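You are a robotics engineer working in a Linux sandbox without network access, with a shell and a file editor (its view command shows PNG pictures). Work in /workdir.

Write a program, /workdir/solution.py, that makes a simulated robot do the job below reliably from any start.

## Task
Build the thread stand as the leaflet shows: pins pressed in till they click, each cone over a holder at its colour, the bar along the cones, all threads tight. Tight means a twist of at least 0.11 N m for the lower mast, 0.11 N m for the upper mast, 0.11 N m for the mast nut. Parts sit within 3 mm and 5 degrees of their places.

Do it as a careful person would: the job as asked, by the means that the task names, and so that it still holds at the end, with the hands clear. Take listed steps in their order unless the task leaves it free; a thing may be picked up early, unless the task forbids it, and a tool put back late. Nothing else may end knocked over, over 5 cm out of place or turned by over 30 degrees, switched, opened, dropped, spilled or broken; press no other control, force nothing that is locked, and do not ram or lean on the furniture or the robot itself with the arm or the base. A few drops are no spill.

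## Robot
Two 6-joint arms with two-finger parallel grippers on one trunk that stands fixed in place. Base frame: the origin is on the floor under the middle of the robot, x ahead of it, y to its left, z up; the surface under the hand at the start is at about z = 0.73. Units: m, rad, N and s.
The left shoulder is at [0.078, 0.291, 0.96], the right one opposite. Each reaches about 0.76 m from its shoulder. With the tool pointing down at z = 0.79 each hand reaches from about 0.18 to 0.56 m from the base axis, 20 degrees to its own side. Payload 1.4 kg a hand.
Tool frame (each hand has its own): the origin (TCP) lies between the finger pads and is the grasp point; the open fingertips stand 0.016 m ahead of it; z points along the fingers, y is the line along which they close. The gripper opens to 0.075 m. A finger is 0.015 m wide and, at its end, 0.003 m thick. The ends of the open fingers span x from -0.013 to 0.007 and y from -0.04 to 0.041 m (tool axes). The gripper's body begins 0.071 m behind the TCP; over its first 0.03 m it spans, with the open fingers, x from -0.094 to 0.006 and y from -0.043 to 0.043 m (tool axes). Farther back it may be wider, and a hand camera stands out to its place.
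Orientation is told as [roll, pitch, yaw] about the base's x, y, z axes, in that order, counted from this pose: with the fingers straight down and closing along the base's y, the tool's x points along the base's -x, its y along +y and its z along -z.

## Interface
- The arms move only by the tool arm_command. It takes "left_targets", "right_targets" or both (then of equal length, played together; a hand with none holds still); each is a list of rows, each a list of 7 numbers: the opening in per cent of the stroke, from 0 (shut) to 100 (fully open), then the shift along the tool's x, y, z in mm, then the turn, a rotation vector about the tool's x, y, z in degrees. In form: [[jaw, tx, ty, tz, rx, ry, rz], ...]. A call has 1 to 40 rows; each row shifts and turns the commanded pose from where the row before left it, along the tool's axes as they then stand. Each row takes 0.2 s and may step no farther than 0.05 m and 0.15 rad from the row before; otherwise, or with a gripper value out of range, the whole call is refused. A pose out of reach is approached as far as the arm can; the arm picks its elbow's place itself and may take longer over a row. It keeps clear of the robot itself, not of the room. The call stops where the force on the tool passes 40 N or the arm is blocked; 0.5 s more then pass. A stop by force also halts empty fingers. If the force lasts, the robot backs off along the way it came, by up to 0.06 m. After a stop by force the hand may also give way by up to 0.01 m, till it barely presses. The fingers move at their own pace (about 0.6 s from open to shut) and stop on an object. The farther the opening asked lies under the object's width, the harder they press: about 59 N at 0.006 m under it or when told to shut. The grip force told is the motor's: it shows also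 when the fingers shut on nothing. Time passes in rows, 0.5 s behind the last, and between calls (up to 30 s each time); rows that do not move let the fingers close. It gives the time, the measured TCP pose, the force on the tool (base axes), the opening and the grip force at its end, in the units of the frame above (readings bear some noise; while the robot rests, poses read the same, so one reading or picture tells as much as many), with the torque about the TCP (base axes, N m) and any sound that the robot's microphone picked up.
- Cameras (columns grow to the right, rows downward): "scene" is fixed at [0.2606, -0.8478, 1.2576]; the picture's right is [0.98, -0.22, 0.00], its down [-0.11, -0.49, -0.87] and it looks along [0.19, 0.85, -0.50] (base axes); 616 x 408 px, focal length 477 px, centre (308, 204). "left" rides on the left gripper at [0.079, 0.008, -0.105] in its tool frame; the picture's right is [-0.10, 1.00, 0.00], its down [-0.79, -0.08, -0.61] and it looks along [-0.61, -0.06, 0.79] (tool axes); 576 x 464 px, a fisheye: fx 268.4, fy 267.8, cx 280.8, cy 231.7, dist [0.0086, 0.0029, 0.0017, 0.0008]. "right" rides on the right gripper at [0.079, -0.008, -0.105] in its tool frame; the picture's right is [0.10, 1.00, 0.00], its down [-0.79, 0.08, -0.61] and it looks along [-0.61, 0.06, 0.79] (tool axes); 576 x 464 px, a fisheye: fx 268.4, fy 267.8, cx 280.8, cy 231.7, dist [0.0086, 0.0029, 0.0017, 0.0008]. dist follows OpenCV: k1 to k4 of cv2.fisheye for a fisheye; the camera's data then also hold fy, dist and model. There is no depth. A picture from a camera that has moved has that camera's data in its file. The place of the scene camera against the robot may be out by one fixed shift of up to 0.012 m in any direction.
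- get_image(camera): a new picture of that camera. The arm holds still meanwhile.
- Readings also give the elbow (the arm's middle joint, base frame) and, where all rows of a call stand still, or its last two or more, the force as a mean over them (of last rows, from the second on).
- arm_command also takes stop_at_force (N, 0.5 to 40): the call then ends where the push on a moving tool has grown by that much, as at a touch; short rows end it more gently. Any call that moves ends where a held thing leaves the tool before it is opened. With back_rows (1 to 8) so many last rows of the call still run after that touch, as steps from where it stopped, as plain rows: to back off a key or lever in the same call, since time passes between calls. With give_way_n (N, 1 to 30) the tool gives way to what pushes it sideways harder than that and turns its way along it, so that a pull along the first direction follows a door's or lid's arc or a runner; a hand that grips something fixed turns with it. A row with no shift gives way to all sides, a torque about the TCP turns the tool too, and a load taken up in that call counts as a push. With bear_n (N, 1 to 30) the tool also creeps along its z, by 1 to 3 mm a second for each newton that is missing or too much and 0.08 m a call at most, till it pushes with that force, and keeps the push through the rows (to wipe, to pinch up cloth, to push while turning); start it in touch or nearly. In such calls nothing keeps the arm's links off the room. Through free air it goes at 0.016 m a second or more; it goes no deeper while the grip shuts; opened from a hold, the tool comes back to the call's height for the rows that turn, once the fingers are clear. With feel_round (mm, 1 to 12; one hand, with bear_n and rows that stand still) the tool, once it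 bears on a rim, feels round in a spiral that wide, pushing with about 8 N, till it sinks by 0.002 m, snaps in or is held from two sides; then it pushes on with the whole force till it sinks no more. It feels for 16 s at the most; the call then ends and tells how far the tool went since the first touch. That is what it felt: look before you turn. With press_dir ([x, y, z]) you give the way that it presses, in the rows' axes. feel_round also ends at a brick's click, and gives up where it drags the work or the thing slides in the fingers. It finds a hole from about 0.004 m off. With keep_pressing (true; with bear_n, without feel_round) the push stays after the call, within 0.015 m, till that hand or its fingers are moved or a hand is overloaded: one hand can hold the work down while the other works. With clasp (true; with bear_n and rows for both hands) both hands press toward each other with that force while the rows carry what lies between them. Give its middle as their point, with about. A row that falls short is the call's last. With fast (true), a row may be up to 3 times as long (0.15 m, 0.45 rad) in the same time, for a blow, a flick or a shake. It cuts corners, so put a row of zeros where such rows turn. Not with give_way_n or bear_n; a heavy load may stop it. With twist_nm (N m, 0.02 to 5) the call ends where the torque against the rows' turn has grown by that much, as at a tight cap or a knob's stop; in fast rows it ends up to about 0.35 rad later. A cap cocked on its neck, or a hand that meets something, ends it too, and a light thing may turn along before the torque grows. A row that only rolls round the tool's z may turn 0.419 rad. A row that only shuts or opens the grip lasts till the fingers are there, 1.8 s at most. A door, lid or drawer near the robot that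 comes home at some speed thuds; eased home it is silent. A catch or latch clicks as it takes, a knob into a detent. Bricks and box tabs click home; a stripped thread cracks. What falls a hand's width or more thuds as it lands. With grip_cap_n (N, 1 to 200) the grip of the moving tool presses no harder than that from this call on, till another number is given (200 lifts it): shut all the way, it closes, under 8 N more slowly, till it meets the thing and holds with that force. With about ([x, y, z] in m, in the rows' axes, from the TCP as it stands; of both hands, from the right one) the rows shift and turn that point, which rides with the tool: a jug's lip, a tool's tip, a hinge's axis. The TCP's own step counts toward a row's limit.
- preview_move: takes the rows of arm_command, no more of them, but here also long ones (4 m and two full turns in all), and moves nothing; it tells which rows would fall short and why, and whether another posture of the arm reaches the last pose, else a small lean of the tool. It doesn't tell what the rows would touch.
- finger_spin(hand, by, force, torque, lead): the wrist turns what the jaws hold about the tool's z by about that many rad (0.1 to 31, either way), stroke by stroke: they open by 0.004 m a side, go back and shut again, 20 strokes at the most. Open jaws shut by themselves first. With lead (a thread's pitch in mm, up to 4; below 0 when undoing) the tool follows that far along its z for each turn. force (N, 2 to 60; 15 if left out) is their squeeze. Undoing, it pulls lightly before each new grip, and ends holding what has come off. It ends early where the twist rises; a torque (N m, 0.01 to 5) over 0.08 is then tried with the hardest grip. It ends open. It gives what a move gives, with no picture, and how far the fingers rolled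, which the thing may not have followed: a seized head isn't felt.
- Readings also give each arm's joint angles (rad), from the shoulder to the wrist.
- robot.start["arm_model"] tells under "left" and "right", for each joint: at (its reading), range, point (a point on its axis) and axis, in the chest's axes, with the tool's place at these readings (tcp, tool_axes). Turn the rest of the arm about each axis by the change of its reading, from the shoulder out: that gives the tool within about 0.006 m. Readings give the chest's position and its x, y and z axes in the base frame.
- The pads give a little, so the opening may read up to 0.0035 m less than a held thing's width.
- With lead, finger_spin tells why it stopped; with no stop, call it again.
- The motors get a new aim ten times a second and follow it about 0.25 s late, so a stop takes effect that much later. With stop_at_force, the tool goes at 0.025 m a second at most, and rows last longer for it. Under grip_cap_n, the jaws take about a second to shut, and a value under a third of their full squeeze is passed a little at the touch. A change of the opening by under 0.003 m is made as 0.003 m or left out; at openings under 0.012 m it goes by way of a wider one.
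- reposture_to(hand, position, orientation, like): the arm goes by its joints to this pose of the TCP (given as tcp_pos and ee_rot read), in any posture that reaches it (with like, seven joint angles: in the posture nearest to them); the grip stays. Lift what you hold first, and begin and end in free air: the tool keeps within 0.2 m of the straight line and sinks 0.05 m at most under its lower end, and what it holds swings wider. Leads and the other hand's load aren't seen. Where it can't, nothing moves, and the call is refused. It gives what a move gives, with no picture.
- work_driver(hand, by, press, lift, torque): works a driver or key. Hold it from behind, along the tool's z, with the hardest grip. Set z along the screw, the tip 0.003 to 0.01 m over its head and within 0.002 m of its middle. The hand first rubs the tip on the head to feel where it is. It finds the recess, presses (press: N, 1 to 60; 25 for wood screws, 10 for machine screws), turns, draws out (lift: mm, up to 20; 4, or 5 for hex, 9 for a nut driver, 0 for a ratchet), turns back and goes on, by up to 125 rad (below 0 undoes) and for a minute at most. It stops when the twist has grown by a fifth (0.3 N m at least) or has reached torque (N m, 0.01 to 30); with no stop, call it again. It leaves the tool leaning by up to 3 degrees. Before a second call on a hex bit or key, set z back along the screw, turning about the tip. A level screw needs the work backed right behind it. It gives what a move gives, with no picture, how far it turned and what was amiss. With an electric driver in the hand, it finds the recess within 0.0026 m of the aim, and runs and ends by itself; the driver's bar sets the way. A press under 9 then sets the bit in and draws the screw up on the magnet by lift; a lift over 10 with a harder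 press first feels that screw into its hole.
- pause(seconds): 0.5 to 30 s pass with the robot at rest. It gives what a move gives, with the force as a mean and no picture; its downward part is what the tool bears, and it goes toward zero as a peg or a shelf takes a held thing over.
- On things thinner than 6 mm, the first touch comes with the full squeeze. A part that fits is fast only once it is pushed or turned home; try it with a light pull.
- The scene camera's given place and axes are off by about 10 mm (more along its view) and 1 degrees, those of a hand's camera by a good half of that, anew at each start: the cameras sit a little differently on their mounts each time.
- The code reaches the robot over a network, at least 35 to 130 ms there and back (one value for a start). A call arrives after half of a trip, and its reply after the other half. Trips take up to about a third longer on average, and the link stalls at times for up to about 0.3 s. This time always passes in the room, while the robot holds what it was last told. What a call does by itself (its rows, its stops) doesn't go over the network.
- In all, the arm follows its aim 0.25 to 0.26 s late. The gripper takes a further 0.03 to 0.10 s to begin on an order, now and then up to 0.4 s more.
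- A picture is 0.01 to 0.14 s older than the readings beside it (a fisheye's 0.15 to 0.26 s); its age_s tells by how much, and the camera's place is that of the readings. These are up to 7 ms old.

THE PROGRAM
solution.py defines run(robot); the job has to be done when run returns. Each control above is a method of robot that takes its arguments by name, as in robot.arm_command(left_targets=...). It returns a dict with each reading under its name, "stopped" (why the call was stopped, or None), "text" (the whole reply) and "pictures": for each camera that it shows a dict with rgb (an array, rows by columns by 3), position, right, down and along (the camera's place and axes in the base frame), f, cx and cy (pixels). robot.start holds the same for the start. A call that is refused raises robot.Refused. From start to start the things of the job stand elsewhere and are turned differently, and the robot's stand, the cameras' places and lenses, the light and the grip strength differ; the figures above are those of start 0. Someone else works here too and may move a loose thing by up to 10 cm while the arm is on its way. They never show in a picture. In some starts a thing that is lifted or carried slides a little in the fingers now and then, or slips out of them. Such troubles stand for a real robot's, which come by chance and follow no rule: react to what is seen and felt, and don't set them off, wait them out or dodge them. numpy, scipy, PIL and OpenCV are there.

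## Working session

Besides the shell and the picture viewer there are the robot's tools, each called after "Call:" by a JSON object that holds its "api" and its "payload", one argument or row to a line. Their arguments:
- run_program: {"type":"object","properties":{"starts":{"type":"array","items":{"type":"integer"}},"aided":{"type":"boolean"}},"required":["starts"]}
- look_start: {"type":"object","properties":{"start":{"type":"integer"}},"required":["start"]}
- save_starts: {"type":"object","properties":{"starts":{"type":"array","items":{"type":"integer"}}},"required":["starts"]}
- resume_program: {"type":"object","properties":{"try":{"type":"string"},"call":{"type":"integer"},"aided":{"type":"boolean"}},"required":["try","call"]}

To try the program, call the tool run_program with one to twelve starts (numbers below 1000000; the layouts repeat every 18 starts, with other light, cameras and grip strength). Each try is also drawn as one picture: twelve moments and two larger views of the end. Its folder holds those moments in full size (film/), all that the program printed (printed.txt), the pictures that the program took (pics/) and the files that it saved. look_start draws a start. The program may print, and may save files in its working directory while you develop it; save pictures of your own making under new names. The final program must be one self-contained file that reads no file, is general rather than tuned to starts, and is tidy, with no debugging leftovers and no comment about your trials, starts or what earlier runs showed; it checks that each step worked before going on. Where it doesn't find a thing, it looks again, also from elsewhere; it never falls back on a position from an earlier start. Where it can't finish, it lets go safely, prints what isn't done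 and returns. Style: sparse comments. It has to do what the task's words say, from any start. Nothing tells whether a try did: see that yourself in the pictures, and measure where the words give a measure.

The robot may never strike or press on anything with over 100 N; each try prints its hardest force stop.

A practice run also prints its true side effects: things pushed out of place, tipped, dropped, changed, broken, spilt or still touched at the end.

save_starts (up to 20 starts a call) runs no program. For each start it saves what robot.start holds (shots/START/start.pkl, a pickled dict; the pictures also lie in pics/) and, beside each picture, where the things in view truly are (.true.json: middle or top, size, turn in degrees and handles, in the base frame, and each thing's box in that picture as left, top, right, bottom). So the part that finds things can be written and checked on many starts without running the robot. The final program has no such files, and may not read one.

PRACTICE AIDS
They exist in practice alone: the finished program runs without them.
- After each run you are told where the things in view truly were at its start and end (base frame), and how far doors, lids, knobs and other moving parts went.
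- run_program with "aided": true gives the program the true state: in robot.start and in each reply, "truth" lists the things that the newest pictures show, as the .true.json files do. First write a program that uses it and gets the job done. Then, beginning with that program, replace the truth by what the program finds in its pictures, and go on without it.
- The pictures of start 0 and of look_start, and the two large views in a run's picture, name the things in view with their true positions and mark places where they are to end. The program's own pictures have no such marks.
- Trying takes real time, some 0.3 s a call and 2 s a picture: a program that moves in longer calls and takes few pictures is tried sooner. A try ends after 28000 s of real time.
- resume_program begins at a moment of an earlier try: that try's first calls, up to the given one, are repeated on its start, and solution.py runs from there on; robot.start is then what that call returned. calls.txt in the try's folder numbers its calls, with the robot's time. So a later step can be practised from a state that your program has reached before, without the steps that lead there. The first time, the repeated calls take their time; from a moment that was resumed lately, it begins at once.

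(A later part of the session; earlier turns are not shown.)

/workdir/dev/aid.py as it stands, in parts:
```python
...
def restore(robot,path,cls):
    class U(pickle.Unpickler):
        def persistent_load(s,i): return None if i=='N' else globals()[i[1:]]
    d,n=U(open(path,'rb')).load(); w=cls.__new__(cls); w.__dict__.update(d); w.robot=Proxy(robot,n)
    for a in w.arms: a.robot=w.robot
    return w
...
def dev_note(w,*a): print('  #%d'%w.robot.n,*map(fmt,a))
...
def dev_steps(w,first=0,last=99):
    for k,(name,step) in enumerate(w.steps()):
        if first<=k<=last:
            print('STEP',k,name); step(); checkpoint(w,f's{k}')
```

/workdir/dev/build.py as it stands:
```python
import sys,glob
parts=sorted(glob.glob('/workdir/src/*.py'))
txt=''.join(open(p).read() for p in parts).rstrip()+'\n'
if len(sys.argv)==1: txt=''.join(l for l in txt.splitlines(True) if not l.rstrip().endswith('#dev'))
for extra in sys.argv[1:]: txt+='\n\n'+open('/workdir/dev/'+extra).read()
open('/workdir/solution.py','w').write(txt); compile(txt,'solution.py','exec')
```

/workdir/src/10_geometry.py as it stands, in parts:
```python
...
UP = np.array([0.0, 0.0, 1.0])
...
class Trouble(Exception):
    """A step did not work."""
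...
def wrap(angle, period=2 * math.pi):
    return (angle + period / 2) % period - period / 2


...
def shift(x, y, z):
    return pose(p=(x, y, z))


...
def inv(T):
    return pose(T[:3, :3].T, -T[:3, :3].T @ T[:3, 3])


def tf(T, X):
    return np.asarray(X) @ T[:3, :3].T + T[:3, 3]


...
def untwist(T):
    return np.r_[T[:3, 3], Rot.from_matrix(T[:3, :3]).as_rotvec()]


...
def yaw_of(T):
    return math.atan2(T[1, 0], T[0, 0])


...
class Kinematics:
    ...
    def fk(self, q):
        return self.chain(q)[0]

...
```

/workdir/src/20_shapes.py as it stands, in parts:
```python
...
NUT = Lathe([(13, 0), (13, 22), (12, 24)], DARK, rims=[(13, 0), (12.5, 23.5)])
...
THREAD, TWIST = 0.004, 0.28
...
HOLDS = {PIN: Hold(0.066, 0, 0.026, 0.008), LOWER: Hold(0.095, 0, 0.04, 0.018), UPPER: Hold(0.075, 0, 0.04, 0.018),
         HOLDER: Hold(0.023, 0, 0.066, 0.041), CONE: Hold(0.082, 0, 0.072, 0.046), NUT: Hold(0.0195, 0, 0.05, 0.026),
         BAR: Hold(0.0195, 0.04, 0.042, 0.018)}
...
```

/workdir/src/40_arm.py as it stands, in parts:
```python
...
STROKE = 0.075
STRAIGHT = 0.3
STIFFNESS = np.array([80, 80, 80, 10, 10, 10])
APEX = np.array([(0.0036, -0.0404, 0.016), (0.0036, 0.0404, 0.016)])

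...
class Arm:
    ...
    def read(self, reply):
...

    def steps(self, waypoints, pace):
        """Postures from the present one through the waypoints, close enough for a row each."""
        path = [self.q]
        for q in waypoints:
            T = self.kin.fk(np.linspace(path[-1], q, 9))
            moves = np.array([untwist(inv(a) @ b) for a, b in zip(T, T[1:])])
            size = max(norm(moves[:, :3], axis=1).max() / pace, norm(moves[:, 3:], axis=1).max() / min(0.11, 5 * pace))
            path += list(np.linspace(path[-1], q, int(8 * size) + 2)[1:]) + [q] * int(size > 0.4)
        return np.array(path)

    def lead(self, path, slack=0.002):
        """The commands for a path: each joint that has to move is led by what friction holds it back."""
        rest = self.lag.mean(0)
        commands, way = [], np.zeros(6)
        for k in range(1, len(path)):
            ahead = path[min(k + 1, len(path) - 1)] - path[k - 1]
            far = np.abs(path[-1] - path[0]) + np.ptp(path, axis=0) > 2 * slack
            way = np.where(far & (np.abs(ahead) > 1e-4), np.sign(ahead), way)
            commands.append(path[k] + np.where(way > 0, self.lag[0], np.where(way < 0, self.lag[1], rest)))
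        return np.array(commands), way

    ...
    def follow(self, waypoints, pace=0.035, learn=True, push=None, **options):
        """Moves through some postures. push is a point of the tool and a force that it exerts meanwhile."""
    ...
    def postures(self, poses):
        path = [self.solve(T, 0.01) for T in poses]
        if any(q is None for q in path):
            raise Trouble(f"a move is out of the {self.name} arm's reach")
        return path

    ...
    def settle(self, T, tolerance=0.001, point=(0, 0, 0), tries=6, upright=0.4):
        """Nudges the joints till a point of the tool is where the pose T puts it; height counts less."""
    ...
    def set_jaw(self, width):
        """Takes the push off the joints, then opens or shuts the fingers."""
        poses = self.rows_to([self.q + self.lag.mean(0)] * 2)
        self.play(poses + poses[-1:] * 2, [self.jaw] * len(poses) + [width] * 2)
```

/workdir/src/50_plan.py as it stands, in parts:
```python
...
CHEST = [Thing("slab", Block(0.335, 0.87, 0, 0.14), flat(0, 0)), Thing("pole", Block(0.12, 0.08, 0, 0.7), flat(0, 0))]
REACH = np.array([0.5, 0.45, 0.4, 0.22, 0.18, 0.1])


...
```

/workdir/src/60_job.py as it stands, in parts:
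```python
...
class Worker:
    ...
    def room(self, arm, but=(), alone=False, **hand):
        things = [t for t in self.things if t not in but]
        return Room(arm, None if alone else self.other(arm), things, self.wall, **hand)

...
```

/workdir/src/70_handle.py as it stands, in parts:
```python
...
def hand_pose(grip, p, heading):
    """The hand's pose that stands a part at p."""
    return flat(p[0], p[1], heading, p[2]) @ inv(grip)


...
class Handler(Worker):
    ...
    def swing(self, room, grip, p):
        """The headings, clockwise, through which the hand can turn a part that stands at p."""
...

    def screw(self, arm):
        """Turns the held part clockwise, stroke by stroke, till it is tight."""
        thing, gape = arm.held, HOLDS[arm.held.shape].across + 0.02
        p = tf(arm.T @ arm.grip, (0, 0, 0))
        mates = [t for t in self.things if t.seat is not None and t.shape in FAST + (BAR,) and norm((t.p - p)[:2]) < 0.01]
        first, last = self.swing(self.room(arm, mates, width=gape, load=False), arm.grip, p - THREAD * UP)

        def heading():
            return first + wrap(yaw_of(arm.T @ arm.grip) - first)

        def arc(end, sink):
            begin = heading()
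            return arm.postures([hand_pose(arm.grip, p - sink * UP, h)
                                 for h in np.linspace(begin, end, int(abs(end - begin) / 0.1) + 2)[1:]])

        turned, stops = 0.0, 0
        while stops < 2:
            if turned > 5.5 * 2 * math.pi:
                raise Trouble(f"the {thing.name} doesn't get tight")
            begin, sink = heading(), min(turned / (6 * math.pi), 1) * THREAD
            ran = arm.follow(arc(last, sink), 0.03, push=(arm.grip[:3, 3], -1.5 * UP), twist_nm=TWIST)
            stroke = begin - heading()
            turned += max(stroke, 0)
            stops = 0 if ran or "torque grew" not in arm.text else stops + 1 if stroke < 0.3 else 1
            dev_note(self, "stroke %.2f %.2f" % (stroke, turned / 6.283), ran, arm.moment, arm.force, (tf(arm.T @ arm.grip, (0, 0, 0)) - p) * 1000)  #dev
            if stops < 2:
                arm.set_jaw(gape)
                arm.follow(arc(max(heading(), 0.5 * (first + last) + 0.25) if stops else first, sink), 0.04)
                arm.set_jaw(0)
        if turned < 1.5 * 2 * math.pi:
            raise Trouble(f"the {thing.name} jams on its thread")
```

```bash
cd /workdir; cut -c1-170 runs/021_start12/printed.txt | head -130
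```

```text
STEP 0 pin at brown
  #43 plan 1.69 ('left', 'spool pin', 0.6200000000000001)
  #46 pick spool pin [-0.35  1.62 -0.02  0.02  0.    0.02] score 0.61 n 60 share 0.86 ([0.351, 0.35], 0.736, 9.0, 0)
  #49 gripped 6.70 53.40 [-0.81 -0.31  0.1  -0.38 -0.06 -0.01]
  #52 held 0.65 0.78 spool pin [ 2.45 -0.05  0.1  -0.   -0.82  0.  ] score 0.78 n 39 share 0.59 ([0.461, -0.144], 0.767, -49.0, 0)
  #52 stand cone stand base [ 0.28  0.12  0.16 -0.03  0.02 -0.06] score 0.64 n 141 share 0.45 ([0.455, 0.005], 0.73, 95.0, 0)
  #60 peck 0 [0. 0.] [ 0.62 -0.15] -3.84 2.40
  #61 press 9 8.37 [ 3.8 -3.6  8. ]
  #62 press 12 2.00 [-0.1 -1.6 11.4]
  #65 left spool pin [ 0.1  -0.34 -0.04 -0.01 -0.01  0.02] score 0.60 n 60 share 0.86 ([0.461, -0.14], 0.737, -48.0, 0)
checkpoint s0 call 65 real 19 cpu 1
STEP 1 pin at blue
  #65 plan 1.82 ('left', 'spool pin', 0.3500000000000001)
  #67 pick spool pin [ 0.59  2.55  0.28  0.03 -0.02  0.02] score 0.75 n 60 share 0.87 ([0.337, 0.437], 0.736, 9.0, 0)
  #70 gripped 6.70 53.90 [ 0.21 -0.16  0.34 -0.23  0.76 -0.63]
  #73 held 0.58 0.60 spool pin [ 0.9   0.04  0.34  0.01 -0.31  0.  ] score 0.58 n 35 share 0.50 ([0.453, -0.059], 0.767, -60.0, 0)
  #73 stand cone stand base [ 0.82 -0.55  0.37 -0.04 -0.04 -0.05] score 0.73 n 227 share 0.83 ([0.455, 0.005], 0.73, 95.0, 0)
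  #79 peck 0 [0. 0.] [ 1.49 -0.62] -5.10 3.20
  #80 press 9 9.41 [ 1.7 -1.1  7.6]
  #81 press 12 7.21 [-1.6  1.6 10. ]
  #82 press 14 2.61 [ 2.8 -1.9 13.7]
  #85 left spool pin [-0.06 -0.56  0.2  -0.06 -0.01  0.01] score 0.51 n 62 share 0.89 ([0.454, -0.06], 0.737, -60.0, 0)
checkpoint s1 call 85 real 38 cpu 1
STEP 2 pin at black
  #85 plan 1.82 ('left', 'spool pin', 0.3500000000000001)
  #87 pick spool pin [ 0.72  1.27  0.26 -0.01 -0.03  0.01] score 0.69 n 60 share 0.86 ([0.344, 0.394], 0.736, 9.0, 0)
  #93 gripped 6.70 54.30 [-0.06 -0.16 -0.29  0.18  0.41 -0.08]
  #96 held 0.71 0.76 spool pin [ 1.22  0.04  0.49  0.   -0.4   0.  ] score 0.71 n 37 share 0.53 ([0.446, 0.069], 0.768, -40.0, 0)
  #96 stand cone stand base [-0.15 -0.73  0.31 -0.03 -0.06 -0.17] score 0.70 n 370 share 0.88 ([0.455, 0.005], 0.73, 95.0, 0)
  #105 peck 0 [0. 0.] [-2.91  0.95] -1.94 6.60
  #114 peck 1 [0.5 0. ] [3.12 0.53] -1.81 6.70
  #121 peck 2 [0. 0.] [-0.11  0.02] -4.37 3.60
  #122 press 9 10.63 [0.8 0.4 6.6]
  #123 press 12 8.64 [ 0.5 -0.1 10.8]
  #124 press 14 3.96 [ 0.5 -0.3 10.3]
  #127 left spool pin [ 0.37  0.03 -0.23  0.   -0.03  0.01] score 0.58 n 70 share 1.00 ([0.443, 0.07], 0.737, -40.0, 0)
checkpoint s2 call 127 real 72 cpu 2
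STEP 3 pin at red
  #127 plan 1.82 ('left', 'spool pin', 0.3500000000000001)
  #129 pick spool pin [ 0.83  0.34  0.18 -0.02 -0.02  0.01] score 0.63 n 60 share 0.86 ([0.358, 0.307], 0.736, 9.0, 0)
  #132 gripped 6.70 53.30 [ 0.01 -0.04 -0.74  0.11  0.12 -0.06]
  #135 held 0.72 0.77 spool pin [ 1.13  0.16  0.65  0.05 -0.36  0.  ] score 0.72 n 38 share 0.54 ([0.435, 0.148], 0.765, -15.0, 0)
  #135 stand cone stand base [ 0.42 -0.69 -0.58 -0.07 -0.21 -0.06] score 0.64 n 422 share 0.90 ([0.455, 0.005], 0.73, 95.0, 0)
  #143 peck 0 [0. 0.] [ 0.06 -0.23] -3.44 2.30
  #144 press 9 11.57 [ 1.6 -0.1  7.1]
  #145 press 12 9.49 [ 2.1 -1.  10.9]
  #146 press 14 5.08 [ 0.3 -0.6 12.4]
  #149 left spool pin [ 0.69 -0.29 -0.19  0.   -0.02  0.03] score 0.57 n 69 share 0.99 ([0.436, 0.149], 0.737, -15.0, 0)
checkpoint s3 call 149 real 91 cpu 2
STEP 4 lower mast
  #149 plan 1.82 ('left', 'lower mast', 0.3500000000000001)
  #151 pick lower mast [ 0.81  1.36 -0.33  0.16 -0.1   0.01] score 0.77 n 113 share 1.00 ([0.489, 0.345], 0.746, 20.0, 0)
  #154 gripped 16.60 53.60 [-0.93 -0.1  -0.9  -0.01  0.14 -0.08]
  #157 held 0.82 0.85 lower mast [ 0.03  0.09  0.64  0.01  0.07 -0.  ] score 0.82 n 83 share 0.73 ([0.446, 0.004], 0.782, -23.0, 0)
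  #157 stand cone stand base [ 0.27 -0.82  0.15 -0.01  0.03 -0.08] score 0.66 n 401 share 1.00 ([0.455, 0.005], 0.73, 95.0, 0)
  #162 peck 0 [0. 0.] [ 0.42 -0.09] -3.57 1.10
  #163 on thread 3.35
  #164 stroke 1.20 0.19 True [-0.05 -0.19  0.05] [-8.7  4.7  0. ] [-0.22 -1.08 -0.09]
  #168 stroke 2.40 0.57 True [-0.25 -0.13  0.1 ] [-12.2   6.7  -0.3] [-0.92 -3.77  0.58]
  #172 stroke 2.41 0.96 True [-0.11 -0.17  0.08] [-7.9  4.  -0.2] [-0.76 -3.17  0.49]
  #176 stroke 2.39 1.34 True [0.14 0.25 0.06] [-5.1  3.1  0.2] [-0.5  -3.79 -0.7 ]
  #180 stroke 2.39 1.72 True [0.09 0.32 0.08] [-6.2  3.2  0.4] [-1.17 -2.75 -4.2 ]
  #184 stroke 2.40 2.10 True [-0.04  0.08  0.08] [-11.5   6.4   0.7] [-0.88 -3.26 -0.71]
  #188 stroke 2.40 2.48 True [-0.04  0.01  0.08] [-10.8   6.1   0.6] [-0.97 -2.23 -3.37]
  #192 stroke 2.40 2.86 True [-0.09  0.08  0.08] [-9.8  7.2 -0.6] [-1.41 -3.09 -4.76]
# 196 stopped in row 11 (left hand): the torque grew by the amount asked; the commanded pose is now the measured one
  #196 stroke 0.94 3.01 False [-0.14 -0.07 -0.1 ] [-0.3  0.6  0.6] [ 0.39 -3.06 -1.6 ]
# 200 stopped in row 4 (left hand): the torque grew by the amount asked; the commanded pose is now the measured one
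  #200 stroke 0.24 3.05 False [ 0.1  -0.03 -0.14] [ 1.5 -0.9  0.7] [ 2.07 -2.49 -2.86]
  #203 left lower mast [ 0.06 -0.86  0.11  0.02  0.12  0.05] score 0.82 n 114 share 1.00 ([0.448, 0.005], 0.757, -23.0, 0)
checkpoint s4 call 203 real 175 cpu 4
STEP 5 upper mast
  #203 plan 1.77 ('left', 'upper mast', 0.3500000000000001)
  #205 pick upper mast [-1.15  1.86 -0.07  0.08 -0.05  0.01] score 0.67 n 111 share 1.00 ([0.509, 0.289], 0.746, 22.0, 0)
  #212 gripped 16.60 54.60 [-0.42  0.33 -0.93  0.83  0.14 -0.28]
  #215 held 0.71 0.72 upper mast [-0.05  0.31  0.8  -0.01  0.21 -0.  ] score 0.71 n 80 share 0.72 ([0.449, 0.006], 0.888, -13.0, 1)
  #215 stand cone stand base [ 0.46 -0.67  0.05 -0.01  0.05 -0.01] score 0.74 n 480 share 0.93 ([0.455, 0.005], 0.73, 95.0, 0)
  #219 peck 0 [0. 0.] [-1.04  0.16] -5.25 2.10
  #220 on thread 4.35
  #221 stroke 1.09 0.17 True [0.07 0.24 0.13] [-11.    5.8  -2.9] [ 0.06 -1.36 -0.46]
  #225 stroke 2.19 0.52 True [-0.18 -0.06  0.04] [-9.2  5.1  0.3] [ 0.82 -3.68  1.39]
  #229 stroke 2.20 0.87 True [0.08 0.09 0.07] [-8.9  4.   0.3] [ 0.83 -1.62 -1.  ]
  #233 stroke 2.19 1.22 True [0.19 0.15 0.14] [ 1.5 -2.1  4.3] [ 1.14 -2.16  1.52]
  #237 stroke 2.20 1.57 True [0.12 0.16 0.09] [-6.7  2.9  0.3] [ 0.4  -2.51 -4.  ]
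  #241 stroke 2.20 1.92 True [-0.01 -0.07  0.11] [-9.4  4.2 -1. ] [ 0.88 -2.54 -2.31]
  #245 stroke 2.20 2.27 True [0.16 0.17 0.03] [-8.2  3.   0.5] [ 0.61 -2.02 -4.51]
  #249 stroke 2.20 2.62 True [ 0.03 -0.02  0.04] [-8.4  3.3 -0.6] [ 0.39 -1.86 -8.11]
  #253 stroke 2.20 2.97 True [0.14 0.02 0.17] [-8.3  3.1  0.8] [ 0.46 -2.65 -4.12]
# 257 stopped in row 3 (left hand): the torque grew by the amount asked; the commanded pose is now the measured one
  #257 stroke 0.21 3.00 False [ 0.23  0.09 -0.07] [-6.3  4.8 -0.1] [ 1.38 -0.28 -9.59]
# 261 stopped in row 3 (left hand): the torque grew by the amount asked; the commanded pose is now the measured one
  #261 stroke 0.07 3.01 False [ 0.14 -0.06 -0.21] [-7.8  6.3 -4.7] [-1.91 -0.56  2.47]
Traceback (most recent call last):
  File "solution.py", line 1620, in run
    dev_steps(w)
    ~~~~~~~~~^^^
  File "solution.py", line 1611, in dev_steps
    print('STEP',k,name); step(); checkpoint(w,f's{k}')
                          ~~~~^^
  File "solution.py", line 1512, in <lambda>
    yield "upper mast", lambda: self.fit_threaded(UPPER, Seat(0, MAST_FOOT, MAST_FOOT + 0.012, 0.0022))
                                ~~~~~~~~~~~~~~~~~^^^^^^^^^^^^^^^^^^^^^^^^^^^^^^^^^^^^^^^^^^^^^^^^^^^^^^
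  File "solution.py", line 1493, in fit_threaded
    self.leave(arm, seat)
    ~~~~~~~~~~^^^^^^^^^^^
  File "solution.py", line 1466, in leave
    self.release(arm)
    ~~~~~~~~~~~~^^^^^
  File "solution.py", line 1161, in release
    self.back_off(arm, clear_height(thing.shape))
    ~~~~~~~~~~~~~^^^^^^^^^^^^^^^^^^^^^^^^^^^^^^^^
  File "solution.py", line 1169, in back_off
    return arm.slide(start @ shift(0, 0, -rise))
           ~~~~~~~~~^^^^^^^^^^^^^^^^^^^^^^^^^^^^
  File "solution.py", line 812, in slide
    return self.follow(self.postures([start @ twist(step * k / n) for k in range(1, n + 1)]), pace, **options)
                       ~~~~~~~~~~~~~^^^^^^^^^^^^^^^^^^^^^^^^^^^^^^^^^^^^^^^^^^^^^^^^^^^^^^^^
  File "solution.py", line 804, in postures
    raise Trouble(f"a move is out of the {self.name} arm's reach")
<run_path>.Trouble: a move is out of the left arm's reach
```

```bash
cd /workdir
cat > dev/ed.py <<'E'
def sub(path,a,b):
    path='/workdir/'+path; s=open(path).read(); assert s.count(a)>=1,(path,a); open(path,'w').write(s.replace(a,b,1))
def between(path,a,b,new):
    path='/workdir/'+path; s=open(path).read(); i=s.index(a); j=s.index(b,i+1) if b else len(s); open(path,'w').write(s[:i]+new+s[j:])
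E
python3 - <<'E'
import sys; sys.path.insert(0,'dev')
from ed import *
between('src/40_arm.py','    def steps(self','    def lead(','''    def steps(self, waypoints, pace):
        """Postures from the present one through the waypoints, a row apart, easing out at the end."""
        path = [self.q]
        for q in waypoints:
            T = self.kin.fk(np.linspace(path[-1], q, 9))
            moves = np.array([untwist(inv(a) @ b) for a, b in zip(T, T[1:])])
            size = 8 * max(norm(moves[:, :3], axis=1).max() / pace, norm(moves[:, 3:], axis=1).max() / min(0.135, 5 * pace))
            path += list(np.linspace(path[-1], q, int(size) + 2)[1:]) + [q] * int(size > 3 and q is not waypoints[-1])
        last = path.pop()
        if np.abs(last - path[-1]) @ REACH > 0.006:
            path += [path[-1] + share * (last - path[-1]) for share in (0.55, 0.85)]
        return np.array(path + [last])

''')
sub('src/40_arm.py','STRAIGHT = 0.3\n','STRAIGHT = 0.3\nREACH = np.array([0.5, 0.45, 0.4, 0.22, 0.18, 0.1])\n')
sub('src/50_plan.py','REACH = np.array([0.5, 0.45, 0.4, 0.22, 0.18, 0.1])\n','')
between('src/70_handle.py','    def screw(self',None,'''    def screw(self, arm):
        """Turns the held part clockwise, stroke by stroke, till it is tight. Ends with the fingers open round it."""
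        thing, gape = arm.held, HOLDS[arm.held.shape].across + 0.018
        p = tf(arm.T @ arm.grip, (0, 0, 0))
        grip = arm.grip @ shift(0, 0, -0.003 * (thing.shape is NUT))
        mates = [t for t in self.things if t.seat is not None and norm((t.p - p)[:2]) < 0.01]
        first, last = self.swing(self.room(arm, mates, width=gape, load=False), grip, p)
        middle = (first + last) / 2

        def heading():
            return middle + wrap(yaw_of(arm.T @ grip) - middle)

        def arc(end, sink):
            begin = heading()
            return arm.postures([hand_pose(grip, p - sink * UP, h)
                                 for h in np.linspace(begin, end, int(abs(end - begin) / 0.12) + 2)[1:]])

        turned, stops = 0.0, 0
        while stops < 2:
            if turned > 5.5 * 2 * math.pi:
                raise Trouble(f"the {thing.name} doesn't get tight")
            begin, sink = heading(), min(turned / (6 * math.pi), 1) * THREAD
            ran = arm.follow(arc(last, sink + 0.003 * (thing.shape is NUT and not turned)), 0.03,
                             push=(grip[:3, 3], -1.0 * UP), twist_nm=TWIST)
            stroke = begin - heading()
            turned += max(stroke, 0)
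            stops = 0 if ran or "torque grew" not in arm.text else stops + 1 if stroke < 0.35 else 1
            dev_note(self, "stroke %.2f %.2f" % (stroke, turned / 6.283), ran, arm.moment, arm.force, (tf(arm.T @ grip, (0, 0, 0)) - p) * 1000)  #dev
            arm.set_jaw(gape)
            back = [first, max(middle + 0.25, min(heading(), first)), middle][stops]
            arm.follow(arc(back, sink), 0.04)
            if stops < 2:
                arm.settle(hand_pose(grip, p - sink * UP, back), 0.002 if thing.shape is NUT else 0.004, tries=2, upright=1)
                arm.set_jaw(0)
        if turned < 1.5 * 2 * math.pi:
            raise Trouble(f"the {thing.name} jams on its thread")


''')
E
cat > dev/e12.py <<'E'
def run(robot):
    w=restore(robot,'/workdir/runs/021_start12/s4.ck',Builder)
    dev_steps(w,5)
E
python3 dev/build.py aid.py e12.py
```

```text
(no output)
```

Call:
{"api": "resume_program", "payload": {
  "try": "021_start12",
  "call": 203,
  "aided": true
}}

```text
start 12: the program crashed; ended at 1193 s after 363 calls; force stops 0; side effects: cone nut is still touched; picture: runs/022_start12/film.png
truly, at the start (base frame, m): cone stand base middle [0.455, 0.005, 0.749], turned 95.0 degrees; cone holder middle [0.261, 0.479, 0.748], turned 17.0 degrees; brown thread cone middle [0.378, -0.368, 0.785], turned 78.0 degrees; cone holder middle [0.262, 0.305, 0.748], turned 122.0 degrees; blue thread cone middle [0.248, -0.215, 0.785], turned 0.0 degrees; cone holder middle [0.258, 0.226, 0.748], turned 122.0 degrees; black thread cone middle [0.5, -0.25, 0.785], turned 138.0 degrees; cone holder middle [0.302, 0.135, 0.748], turned -122.0 degrees; red thread cone middle [0.338, -0.467, 0.785], turned 128.0 degrees; thread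 guide bar middle [0.321, -0.101, 0.736], turned -91.0 degrees; spool pin middle [0.337, 0.437, 0.776], turned 9.0 degrees; spool pin middle [0.344, 0.394, 0.776], turned 9.0 degrees; spool pin middle [0.351, 0.35, 0.776], turned 9.0 degrees; spool pin middle [0.358, 0.307, 0.776], turned 9.0 degrees; lower mast middle [0.489, 0.345, 0.807], turned 20.0 degrees; upper mast middle [0.51, 0.289, 0.804], turned 20.0 degrees
truly, at the end (base frame, m): cone stand base middle [0.455, 0.005, 0.749], turned 95.0 degrees; brown thread cone middle [0.459, -0.14, 0.804], turned 127.0 degrees; cone holder middle [0.435, 0.149, 0.767], turned 179.0 degrees; blue thread cone middle [0.452, -0.059, 0.804], turned -9.0 degrees; black thread cone middle [0.441, 0.067, 0.804], turned 116.0 degrees; red thread cone middle [0.433, 0.147, 0.804], turned -151.0 degrees; thread guide bar middle [0.448, 0.005, 0.963], turned -85.0 degrees; spool pin middle [0.435, 0.149, 0.777], turned -15.0 degrees; lower mast middle [0.448, 0.005, 0.818], turned -22.0 degrees; upper mast middle [0.448, 0.005, 0.925], turned -12.0 degrees; mast nut middle [0.448, 0.005, 0.981], turned -44.0 degrees; pin block middle [0.348, 0.372, 0.744], turned -81.0 degrees; peg board middle [0.495, 0.317, 0.744], turned -69.0 degrees; leaflet middle [0.746, -0.084, 0.863], turned -106.0 degrees
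 0.69 n 27 share 0.66 ([0.446, 0.004], 0.992, 139.0, 1)
  #476 stand cone stand base [-0.69 -0.77 -0.27 -0.08  0.09 -0.2 ] score 0.50 n 115 share 0.78 ([0.455, 0.005], 0.73, 95.0, 0)
  #481 peck 0 [0. 0.] [-1.44  0.19] -4.80 1.70
  #482 on thread 6.08
  #483 stroke 1.19 0.19 True [-0.34  0.16  0.09] [-5.  -6.  -2.8] [ 0.09  0.09 -2.4 ]
  #489 stroke 2.39 0.57 True [-0.07  0.01  0.09] [-4.  -6.5  0.4] [ 0.94 -0.06  1.43]
  #495 stroke 2.39 0.95 True [-0.08 -0.04  0.  ] [-4.6 -6.4 -0.4] [ 0.25 -0.05 -1.68]
  #501 stroke 2.40 1.33 True [-0.17  0.11  0.07] [-4.4 -6.2  0. ] [ 1.17 -1.08  2.64]
  #507 stroke 2.39 1.71 True [-0.1   0.04  0.05] [-4.  -6.9  0. ] [ 0.51  0.02 -2.48]
  #513 stroke 2.40 2.09 True [ 0.01 -0.02  0.09] [-3.4 -7.6  0.8] [ 0.91  0.03 -2.77]
  #519 stroke 2.41 2.48 True [ 0.17 -0.1   0.05] [-4.5 -8.2  0. ] [ -0.22   1.56 -10.48]
  #525 stroke 2.39 2.86 True [-0.25  0.11  0.1 ] [-5.  -8.9 -0.2] [ 1.45 -1.41  0.42]
  #530 stroke 2.39 3.24 True [-0.13  0.05  0.07] [-5.4 -7.4 -0.3] [ 0.65 -0.03 -2.69]
  #535 stroke 2.40 3.62 True [ 0.02 -0.02  0.08] [-4.6 -7.3  0.5] [ 0.3   0.63 -4.88]
  #540 stroke 2.39 4.00 True [0.03 0.04 0.07] [-5.7 -9.8  0.4] [-0.21  0.79 -5.59]
  #546 stroke 2.39 4.38 True [-0.23  0.1   0.09] [-4.3 -8.  -0.9] [ 1.38 -0.91 -2.49]
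  #552 stroke 2.40 4.76 True [-0.09  0.04  0.08] [-2.9 -7.8 -0.7] [ 0.43  0.63 -7.09]
  #558 stroke 2.39 5.14 True [-0.1   0.1   0.04] [-4.3 -7.9 -0.7] [ 0.06  0.29 -6.8 ]
  #563 stroke 2.38 5.52 True [0.01 0.1  0.04] [-4.6 -8.   0.1] [-0.52  0.86 -4.49]
Traceback (most recent call last):
  File "solution.py", line 1624, in run
    dev_steps(w,5)
    ~~~~~~~~~^^^^^
  File "solution.py", line 1619, in dev_steps
    print('STEP',k,name); step(); checkpoint(w,f's{k}')
                          ~~~~^^
  File "solution.py", line 1527, in <lambda>
    yield "mast nut", lambda: self.fit_threaded(NUT, Seat(0, MAST_TOP + 0.012, MAST_TOP + 0.026, 0.0022))
                              ~~~~~~~~~~~~~~~~~^^^^^^^^^^^^^^^^^^^^^^^^^^^^^^^^^^^^^^^^^^^^^^^^^^^^^^^^^^
  File "solution.py", line 1500, in fit_threaded
    self.screw(arm)
    ~~~~~~~~~~^^^^^
  File "solution.py", line 1287, in screw
    raise Trouble(f"the {thing.name} doesn't get tight")
<run_path>.Trouble: the mast nut doesn't get tight
```

```bash
cd /workdir; cut -c1-170 runs/022_start12/printed.txt | head -150
```

```text
STEP 5 upper mast
  #203 plan 1.77 ('left', 'upper mast', 0.3500000000000001)
  #205 pick upper mast [-2.3   2.36 -0.04  0.11 -0.02  0.01] score 0.70 n 111 share 1.00 ([0.509, 0.289], 0.746, 22.0, 0)
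  #210 gripped 16.60 53.90 [-0.79  0.79 -0.99  0.85  0.03 -0.21]
  #213 held 0.66 0.67 upper mast [-0.34  0.18  1.12 -0.09  0.45 -0.  ] score 0.66 n 80 share 0.72 ([0.455, 0.007], 0.892, -12.0, 0)
  #213 stand cone stand base [ 0.1  -0.12  0.08  0.05  0.09 -0.08] score 0.73 n 492 share 0.96 ([0.455, 0.005], 0.73, 95.0, 0)
  #222 peck 0 [0. 0.] [1.56 0.02] 0.42 7.10
  #227 peck 1 [-1.5  0. ] [-2.57  0.81] -5.11 -2.30
  #228 on thread 4.47
  #229 stroke 1.09 0.17 True [0.14 0.37 0.07] [-4.3  2.2 -1.2] [ 1.22 -1.54 -0.01]
  #233 stroke 2.19 0.52 True [-0.03  0.25  0.06] [-7.   3.5  0.2] [ 1.23 -3.63  1.98]
  #237 stroke 2.20 0.87 True [-0.05  0.17  0.02] [-8.4  5.1 -0.6] [ 1.19 -3.03 -0.74]
  #241 stroke 2.20 1.22 True [-0.09  0.01  0.06] [-8.6  3.5  0. ] [ 1.73 -3.71 -2.65]
  #245 stroke 2.20 1.57 True [-0.18  0.    0.08] [-8.8  4.2 -0.1] [ 1.85 -3.63 -2.76]
  #249 stroke 2.20 1.92 True [-0.02  0.15  0.06] [-7.5  4.7  0.4] [ 1.23 -2.92 -1.75]
  #253 stroke 2.20 2.27 True [-0.12  0.04  0.08] [-8.1  4.8 -0.2] [ 1.38 -3.43 -4.05]
  #257 stroke 2.20 2.62 True [-0.19 -0.03  0.09] [-10.    7.3  -0.2] [ 0.93 -4.04 -3.17]
  #261 stroke 2.19 2.97 True [-0.09  0.1   0.21] [ 0.6 -1.2  4.7] [ 1.47 -5.51  2.14]
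# 265 stopped in row 3 (left hand): the torque grew by the amount asked; the commanded pose is now the measured one
  #265 stroke 0.25 3.01 False [ 0.27  0.04 -0.15] [-4.5  3.6 -3.5] [ 4.09 -0.86  0.24]
# 269 stopped in row 3 (left hand): the torque grew by the amount asked; the commanded pose is now the measured one
  #269 stroke 0.08 3.02 False [ 0.35  0.17 -0.17] [-6.4  4.7 -0.3] [ 2.46 -1.41 -0.67]
  #274 left upper mast [ 1.09 -0.82  0.09  0.01  0.03  0.08] score 0.73 n 111 share 1.00 ([0.448, 0.005], 0.867, -12.0, 0)
checkpoint s5 call 274 real 239 cpu 2
STEP 6 holder at brown
  #274 plan 1.82 ('right', 'cone holder', 0.3500000000000001)
  #277 pick cone holder [-0.86  0.5  -0.62  0.04 -0.02 -0.01] score 0.60 n 87 share 1.00 ([0.302, 0.135], 0.73, -122.0, 0)
  #281 gripped 40.30 54.10 [ 0.12  0.23 -0.4  -0.23 -0.05 -0.11]
  #284 held 0.65 0.70 cone holder [-0.25 -0.12  0.84 -0.   -0.17 -0.  ] score 0.65 n 70 share 0.81 ([0.458, -0.141], 0.83, -161.0, 1)
  #284 stand cone stand base [-0.46  0.55  0.07 -0.15  0.08  0.17] score 0.63 n 544 share 0.94 ([0.455, 0.005], 0.73, 95.0, 0)
  #289 peck 0 [0. 0.] [-1.68  0.51] -4.92 0.90
  #291 down 0.87 [0.1 0.1 2.5]
  #291 down 0.87 [0.1 0.1 2.5]
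  #294 left cone holder [-0.27 -0.02 -0.05  0.01 -0.   -0.01] score 0.66 n 75 share 0.86 ([0.461, -0.14], 0.749, -162.0, 0)
checkpoint s6 call 294 real 254 cpu 3
STEP 7 holder at blue
  #294 plan 1.57 ('right', 'cone holder', 0.6200000000000001)
  #296 pick cone holder [ 0.99  1.29  0.    0.   -0.01  0.02] score 0.56 n 87 share 1.00 ([0.258, 0.226], 0.73, 122.0, 0)
  #299 gripped 39.60 54.20 [ 0.43 -0.88 -1.2   0.25  0.3   0.29]
  #302 held 0.69 0.69 cone holder [-0.44 -0.31  1.3  -0.02 -0.03 -0.  ] score 0.69 n 74 share 0.86 ([0.459, -0.062], 0.833, 130.0, 0)
  #302 stand cone stand base [ 2.08  1.92  0.3   0.18 -0.02  0.25] score 0.71 n 254 share 0.84 ([0.455, 0.005], 0.73, 95.0, 0)
  #310 peck 0 [0. 0.] [-1.89  1.67] -4.89 1.40
  #312 down 1.00 [ 0.2 -0.3  2. ]
  #312 down 1.00 [ 0.2 -0.3  2. ]
  #315 left cone holder [ 0.47  1.24  0.17  0.04 -0.02  0.06] score 0.61 n 69 share 0.78 ([0.453, -0.06], 0.749, 129.0, 0)
checkpoint s7 call 315 real 270 cpu 6
STEP 8 holder at black
  #315 plan 1.47 ('left', 'cone holder', 0.74)
  #318 pick cone holder [-0.87  3.39  1.49  0.13 -0.09  0.04] score 0.51 n 87 share 1.00 ([0.261, 0.479], 0.73, 17.0, 0)
  #324 gripped 38.50 53.60 [ 0.3   2.01 -1.99 -0.39 -0.46 -0.28]
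  #327 held 0.62 0.70 cone holder [-0.79  0.1   0.46  0.    0.05  0.  ] score 0.62 n 57 share 0.80 ([0.446, 0.067], 0.832, -115.0, 1)
  #327 stand cone stand base [ 0.58 -0.08 -0.33  0.07  0.   -0.22] score 0.64 n 365 share 0.87 ([0.455, 0.005], 0.73, 95.0, 0)
  #335 peck 0 [0. 0.] [ 1.02 -3.31] -5.16 1.00
  #337 down 0.00 [-1.   0.7  3.5]
  #337 down 0.00 [-1.   0.7  3.5]
  #340 left cone holder [-0.63  0.03  0.55 -0.04  0.04 -0.02] score 0.58 n 68 share 0.78 ([0.442, 0.069], 0.749, -115.0, 0)
checkpoint s8 call 340 real 288 cpu 7
STEP 9 holder at red
  #340 plan 1.63 ('left', 'cone holder', 0.3500000000000001)
  #342 pick cone holder [-1.91 -1.13 -0.31 -0.03 -0.04  0.02] score 0.45 n 87 share 1.00 ([0.262, 0.305], 0.73, 122.0, 0)
  #350 gripped 39.20 54.10 [-2.79 -2.84 -0.01 -0.65 -0.28 -0.66]
  #353 held 0.58 0.63 cone holder [-1.17 -0.02  1.08 -0.02  0.2   0.  ] score 0.58 n 71 share 0.82 ([0.428, 0.15], 0.829, 172.0, 2)
  #353 stand cone stand base [ 0.73 -1.02  0.22  0.   -0.01 -0.05] score 0.61 n 448 share 0.82 ([0.455, 0.005], 0.73, 95.0, 0)
  #361 peck 0 [0. 0.] [-0.86  0.87] -5.55 2.10
  #363 down -0.99 [ 0.1 -0.1  4.2]
  #363 down -0.99 [ 0.1 -0.1  4.2]
  #366 left cone holder [ 0.93 -1.27  0.75 -0.09 -0.02  0.06] score 0.54 n 75 share 0.86 ([0.435, 0.15], 0.749, 172.0, 0)
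checkpoint s9 call 366 real 305 cpu 8
STEP 10 red thread cone
  #366 plan 1.63 ('right', 'red thread cone', 0.74)
  #369 pick red thread cone [-0.41  2.84  1.77  0.07  0.24 -0.03] score 0.64 n 171 share 0.97 ([0.338, -0.467], 0.73, 128.0, 0)
  #373 gripped 43.70 53.70 [0.31 0.47 0.85 0.23 0.89 0.08]
  #377 held 0.61 0.57 red thread cone [-1.07  0.05  0.26 -0.07  0.07 -0.  ] score 0.61 n 124 share 0.86 ([0.435, 0.145], 0.835, -151.0, 0)
  #377 stand cone stand base [ 0.65 -0.12 -0.01 -0.04  0.02  0.01] score 0.74 n 81 share 0.27 ([0.455, 0.005], 0.73, 95.0, 0)
  #382 peck 0 [0. 0.] [-10.59   0.59] -11.44 1.00
  #384 down 5.25 [-1.1 -2.1  1.3]
  #385 down -0.33 [-0.4 -1.9  1.5]
  #388 left red thread cone [-0.64  3.52  0.09  0.09  0.04  0.11] score 0.57 n 175 share 1.00 ([0.433, 0.147], 0.749, -151.0, 0)
checkpoint s10 call 388 real 325 cpu 10
STEP 11 black thread cone
  #388 plan 0.71 ('right', 'black thread cone', 0.98)
  #390 pick black thread cone [ 0.2   3.4   0.85  0.03  0.09 -0.02] score 0.64 n 138 share 0.79 ([0.5, -0.25], 0.73, 138.0, 0)
  #393 gripped 42.90 54.00 [0.64 0.04 0.56 0.12 0.38 0.08]
  #396 held 0.56 0.56 black thread cone [-0.59 -0.12  0.55 -0.09  0.09 -0.  ] score 0.56 n 126 share 0.87 ([0.442, 0.07], 0.833, 117.0, 0)
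  #396 stand cone stand base [-1.36  0.69  0.25 -0.11  0.06 -0.47] score 0.68 n 325 share 0.71 ([0.455, 0.005], 0.73, 95.0, 0)
  #401 peck 0 [0. 0.] [-4.13 -2.1 ] -7.10 1.80
  #403 down 0.25 [-0.1  0.4  3.1]
  #403 down 0.25 [-0.1  0.4  3.1]
  #406 left black thread cone [-0.52  3.71  0.19  0.1   0.08 -0.07] score 0.62 n 144 share 0.82 ([0.441, 0.067], 0.749, 116.0, 0)
checkpoint s11 call 406 real 344 cpu 14
STEP 12 blue thread cone
  #406 plan 1.42 ('right', 'blue thread cone', 0.6200000000000001)
  #408 pick blue thread cone [-0.7   0.31  1.48  0.15  0.11  0.  ] score 0.63 n 174 share 1.00 ([0.248, -0.215], 0.73, 0.0, 0)
  #411 gripped 44.00 54.00 [ 0.2   0.41 -0.35 -0.18  0.01  0.48]
  #414 held 0.63 0.60 blue thread cone [-2.26  0.    0.9  -0.07  0.55  0.  ] score 0.63 n 136 share 0.86 ([0.455, -0.064], 0.83, -9.0, 1)
  #414 stand cone stand base [ 0.8   0.64  0.26  0.   -0.05  0.08] score 0.81 n 129 share 0.33 ([0.455, 0.005], 0.73, 95.0, 0)
  #417 peck 0 [0. 0.] [0.01 1.16] -3.46 0.40
  #419 down 0.55 [ 0.5 -0.9  2.2]
  #419 down 0.55 [ 0.5 -0.9  2.2]
  #422 left blue thread cone [ 0.77  2.86  1.38  0.07 -0.16  0.13] score 0.62 n 172 share 0.99 ([0.452, -0.059], 0.749, -9.0, 0)
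checkpoint s12 call 422 real 356 cpu 15
STEP 13 brown thread cone
  #422 plan 1.79 ('right', 'brown thread cone', 0.3500000000000001)
  #424 pick brown thread cone [-1.39  0.11  1.16 -0.02  0.13 -0.01] score 0.74 n 170 share 1.00 ([0.378, -0.368], 0.73, 78.0, 0)
  #427 gripped 44.80 54.20 [-0.74  0.32 -1.02 -0.01  0.49 -0.12]
  #430 held 0.55 0.58 brown thread cone [ 0.4  -0.35  0.9  -0.16 -0.48  0.  ] score 0.55 n 148 share 0.86 ([0.462, -0.139], 0.831, 127.0, 1)
  #430 stand cone stand base [-0.03  0.75  0.54 -0.02 -0.03  0.25] score 0.54 n 224 share 0.61 ([0.455, 0.005], 0.73, 95.0, 0)
  #434 peck 0 [0. 0.] [-3.04  1.14] -5.21 -1.00
  #436 down 0.69 [0.5 0.4 1.8]
  #436 down 0.69 [0.5 0.4 1.8]
  #439 left brown thread cone [-0.1   1.06 -1.17  0.08  0.02  0.02] score 0.58 n 173 share 1.00 ([0.459, -0.14], 0.749, 127.0, 0)
checkpoint s13 call 439 real 370 cpu 16
STEP 14 guide bar
  #439 plan 1.33 ('left', 'thread guide bar', 0.6200000000000001)
  #442 pick thread guide bar [ 0.96 -0.33  0.94 -0.05 -0.04  0.24] score 0.67 n 193 share 0.91 ([0.321, -0.101], 0.73, -91.0, 0)
  #450 gripped 17.00 54.10 [ 0.52  0.6   2.06 -0.01  0.43 -0.05]
  #453 held 0.73 0.73 thread guide bar [ 0.27  0.19 -0.   -0.02 -0.08  0.07] score 0.73 n 132 share 0.62 ([0.414, 0.004], 0.983, -85.0, 2)
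  #453 stand cone stand base [-0.14 -0.47  0.54  0.08  0.07 -0.05] score 0.59 n 267 share 1.00 ([0.455, 0.005], 0.73, 95.0, 0)
  #460 peck 0 [0. 0.] [-0.41  0.77] -3.98 1.50
  #462 down -0.51 [ 6.6 -2.4  6.3]
  #462 down -0.51 [ 6.6 -2.4  6.3]
  #465 left thread guide bar [ 0.18 -1.5  -0.26  0.01 -0.03  0.09] score 0.68 n 182 share 0.86 ([0.449, 0.005], 0.957, -85.0, 0)
checkpoint s14 call 465 real 390 cpu 16
STEP 15 mast nut
  #465 plan 1.33 ('right', 'mast nut', 0.8599999999999999)
  #468 pick mast nut [-1.91  1.1   0.16  0.02  0.02 -0.  ] score 0.46 n 43 share 1.00 ([0.216, 0.071], 0.73, -104.0, 0)
  #473 gripped 26.60 54.40 [ 0.14 -0.38 -0.88  0.4  -0.09  0.29]
  #476 held 0.69 0.72 mast nut [-0.36  0.12  0.23  0.    0.14  0.  ] score 0.69 n 27 share 0.66 ([0.446, 0.004], 0.992, 139.0, 1)
  #476 stand cone stand base [-0.69 -0.77 -0.27 -0.08  0.09 -0.2 ] score 0.50 n 115 share 0.78 ([0.455, 0.005], 0.73, 95.0, 0)
  #481 peck 0 [0. 0.] [-1.44  0.19] -4.80 1.70
  #482 on thread 6.08
  #483 stroke 1.19 0.19 True [-0.34  0.16  0.09] [-5.  -6.  -2.8] [ 0.09  0.09 -2.4 ]
  #489 stroke 2.39 0.57 True [-0.07  0.01  0.09] [-4.  -6.5  0.4] [ 0.94 -0.06  1.43]
  #495 stroke 2.39 0.95 True [-0.08 -0.04  0.  ] [-4.6 -6.4 -0.4] [ 0.25 -0.05 -1.68]
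  #501 stroke 2.40 1.33 True [-0.17  0.11  0.07] [-4.4 -6.2  0. ] [ 1.17 -1.08  2.64]
  #507 stroke 2.39 1.71 True [-0.1   0.04  0.05] [-4.  -6.9  0. ] [ 0.51  0.02 -2.48]
  #513 stroke 2.40 2.09 True [ 0.01 -0.02  0.09] [-3.4 -7.6  0.8] [ 0.91  0.03 -2.77]
  #519 stroke 2.41 2.48 True [ 0.17 -0.1   0.05] [-4.5 -8.2  0. ] [ -0.22   1.56 -10.48]
  #525 stroke 2.39 2.86 True [-0.25  0.11  0.1 ] [-5.  -8.9 -0.2] [ 1.45 -1.41  0.42]
  #530 stroke 2.39 3.24 True [-0.13  0.05  0.07] [-5.4 -7.4 -0.3] [ 0.65 -0.03 -2.69]
  #535 stroke 2.40 3.62 True [ 0.02 -0.02  0.08] [-4.6 -7.3  0.5] [ 0.3   0.63 -4.88]
  #540 stroke 2.39 4.00 True [0.03 0.04 0.07] [-5.7 -9.8  0.4] [-0.21  0.79 -5.59]
  #546 stroke 2.39 4.38 True [-0.23  0.1   0.09] [-4.3 -8.  -0.9] [ 1.38 -0.91 -2.49]
  #552 stroke 2.40 4.76 True [-0.09  0.04  0.08] [-2.9 -7.8 -0.7] [ 0.43  0.63 -7.09]
  #558 stroke 2.39 5.14 True [-0.1   0.1   0.04] [-4.3 -7.9 -0.7] [ 0.06  0.29 -6.8 ]
  #563 stroke 2.38 5.52 True [0.01 0.1  0.04] [-4.6 -8.   0.1] [-0.52  0.86 -4.49]
Traceback (most recent call last):
```

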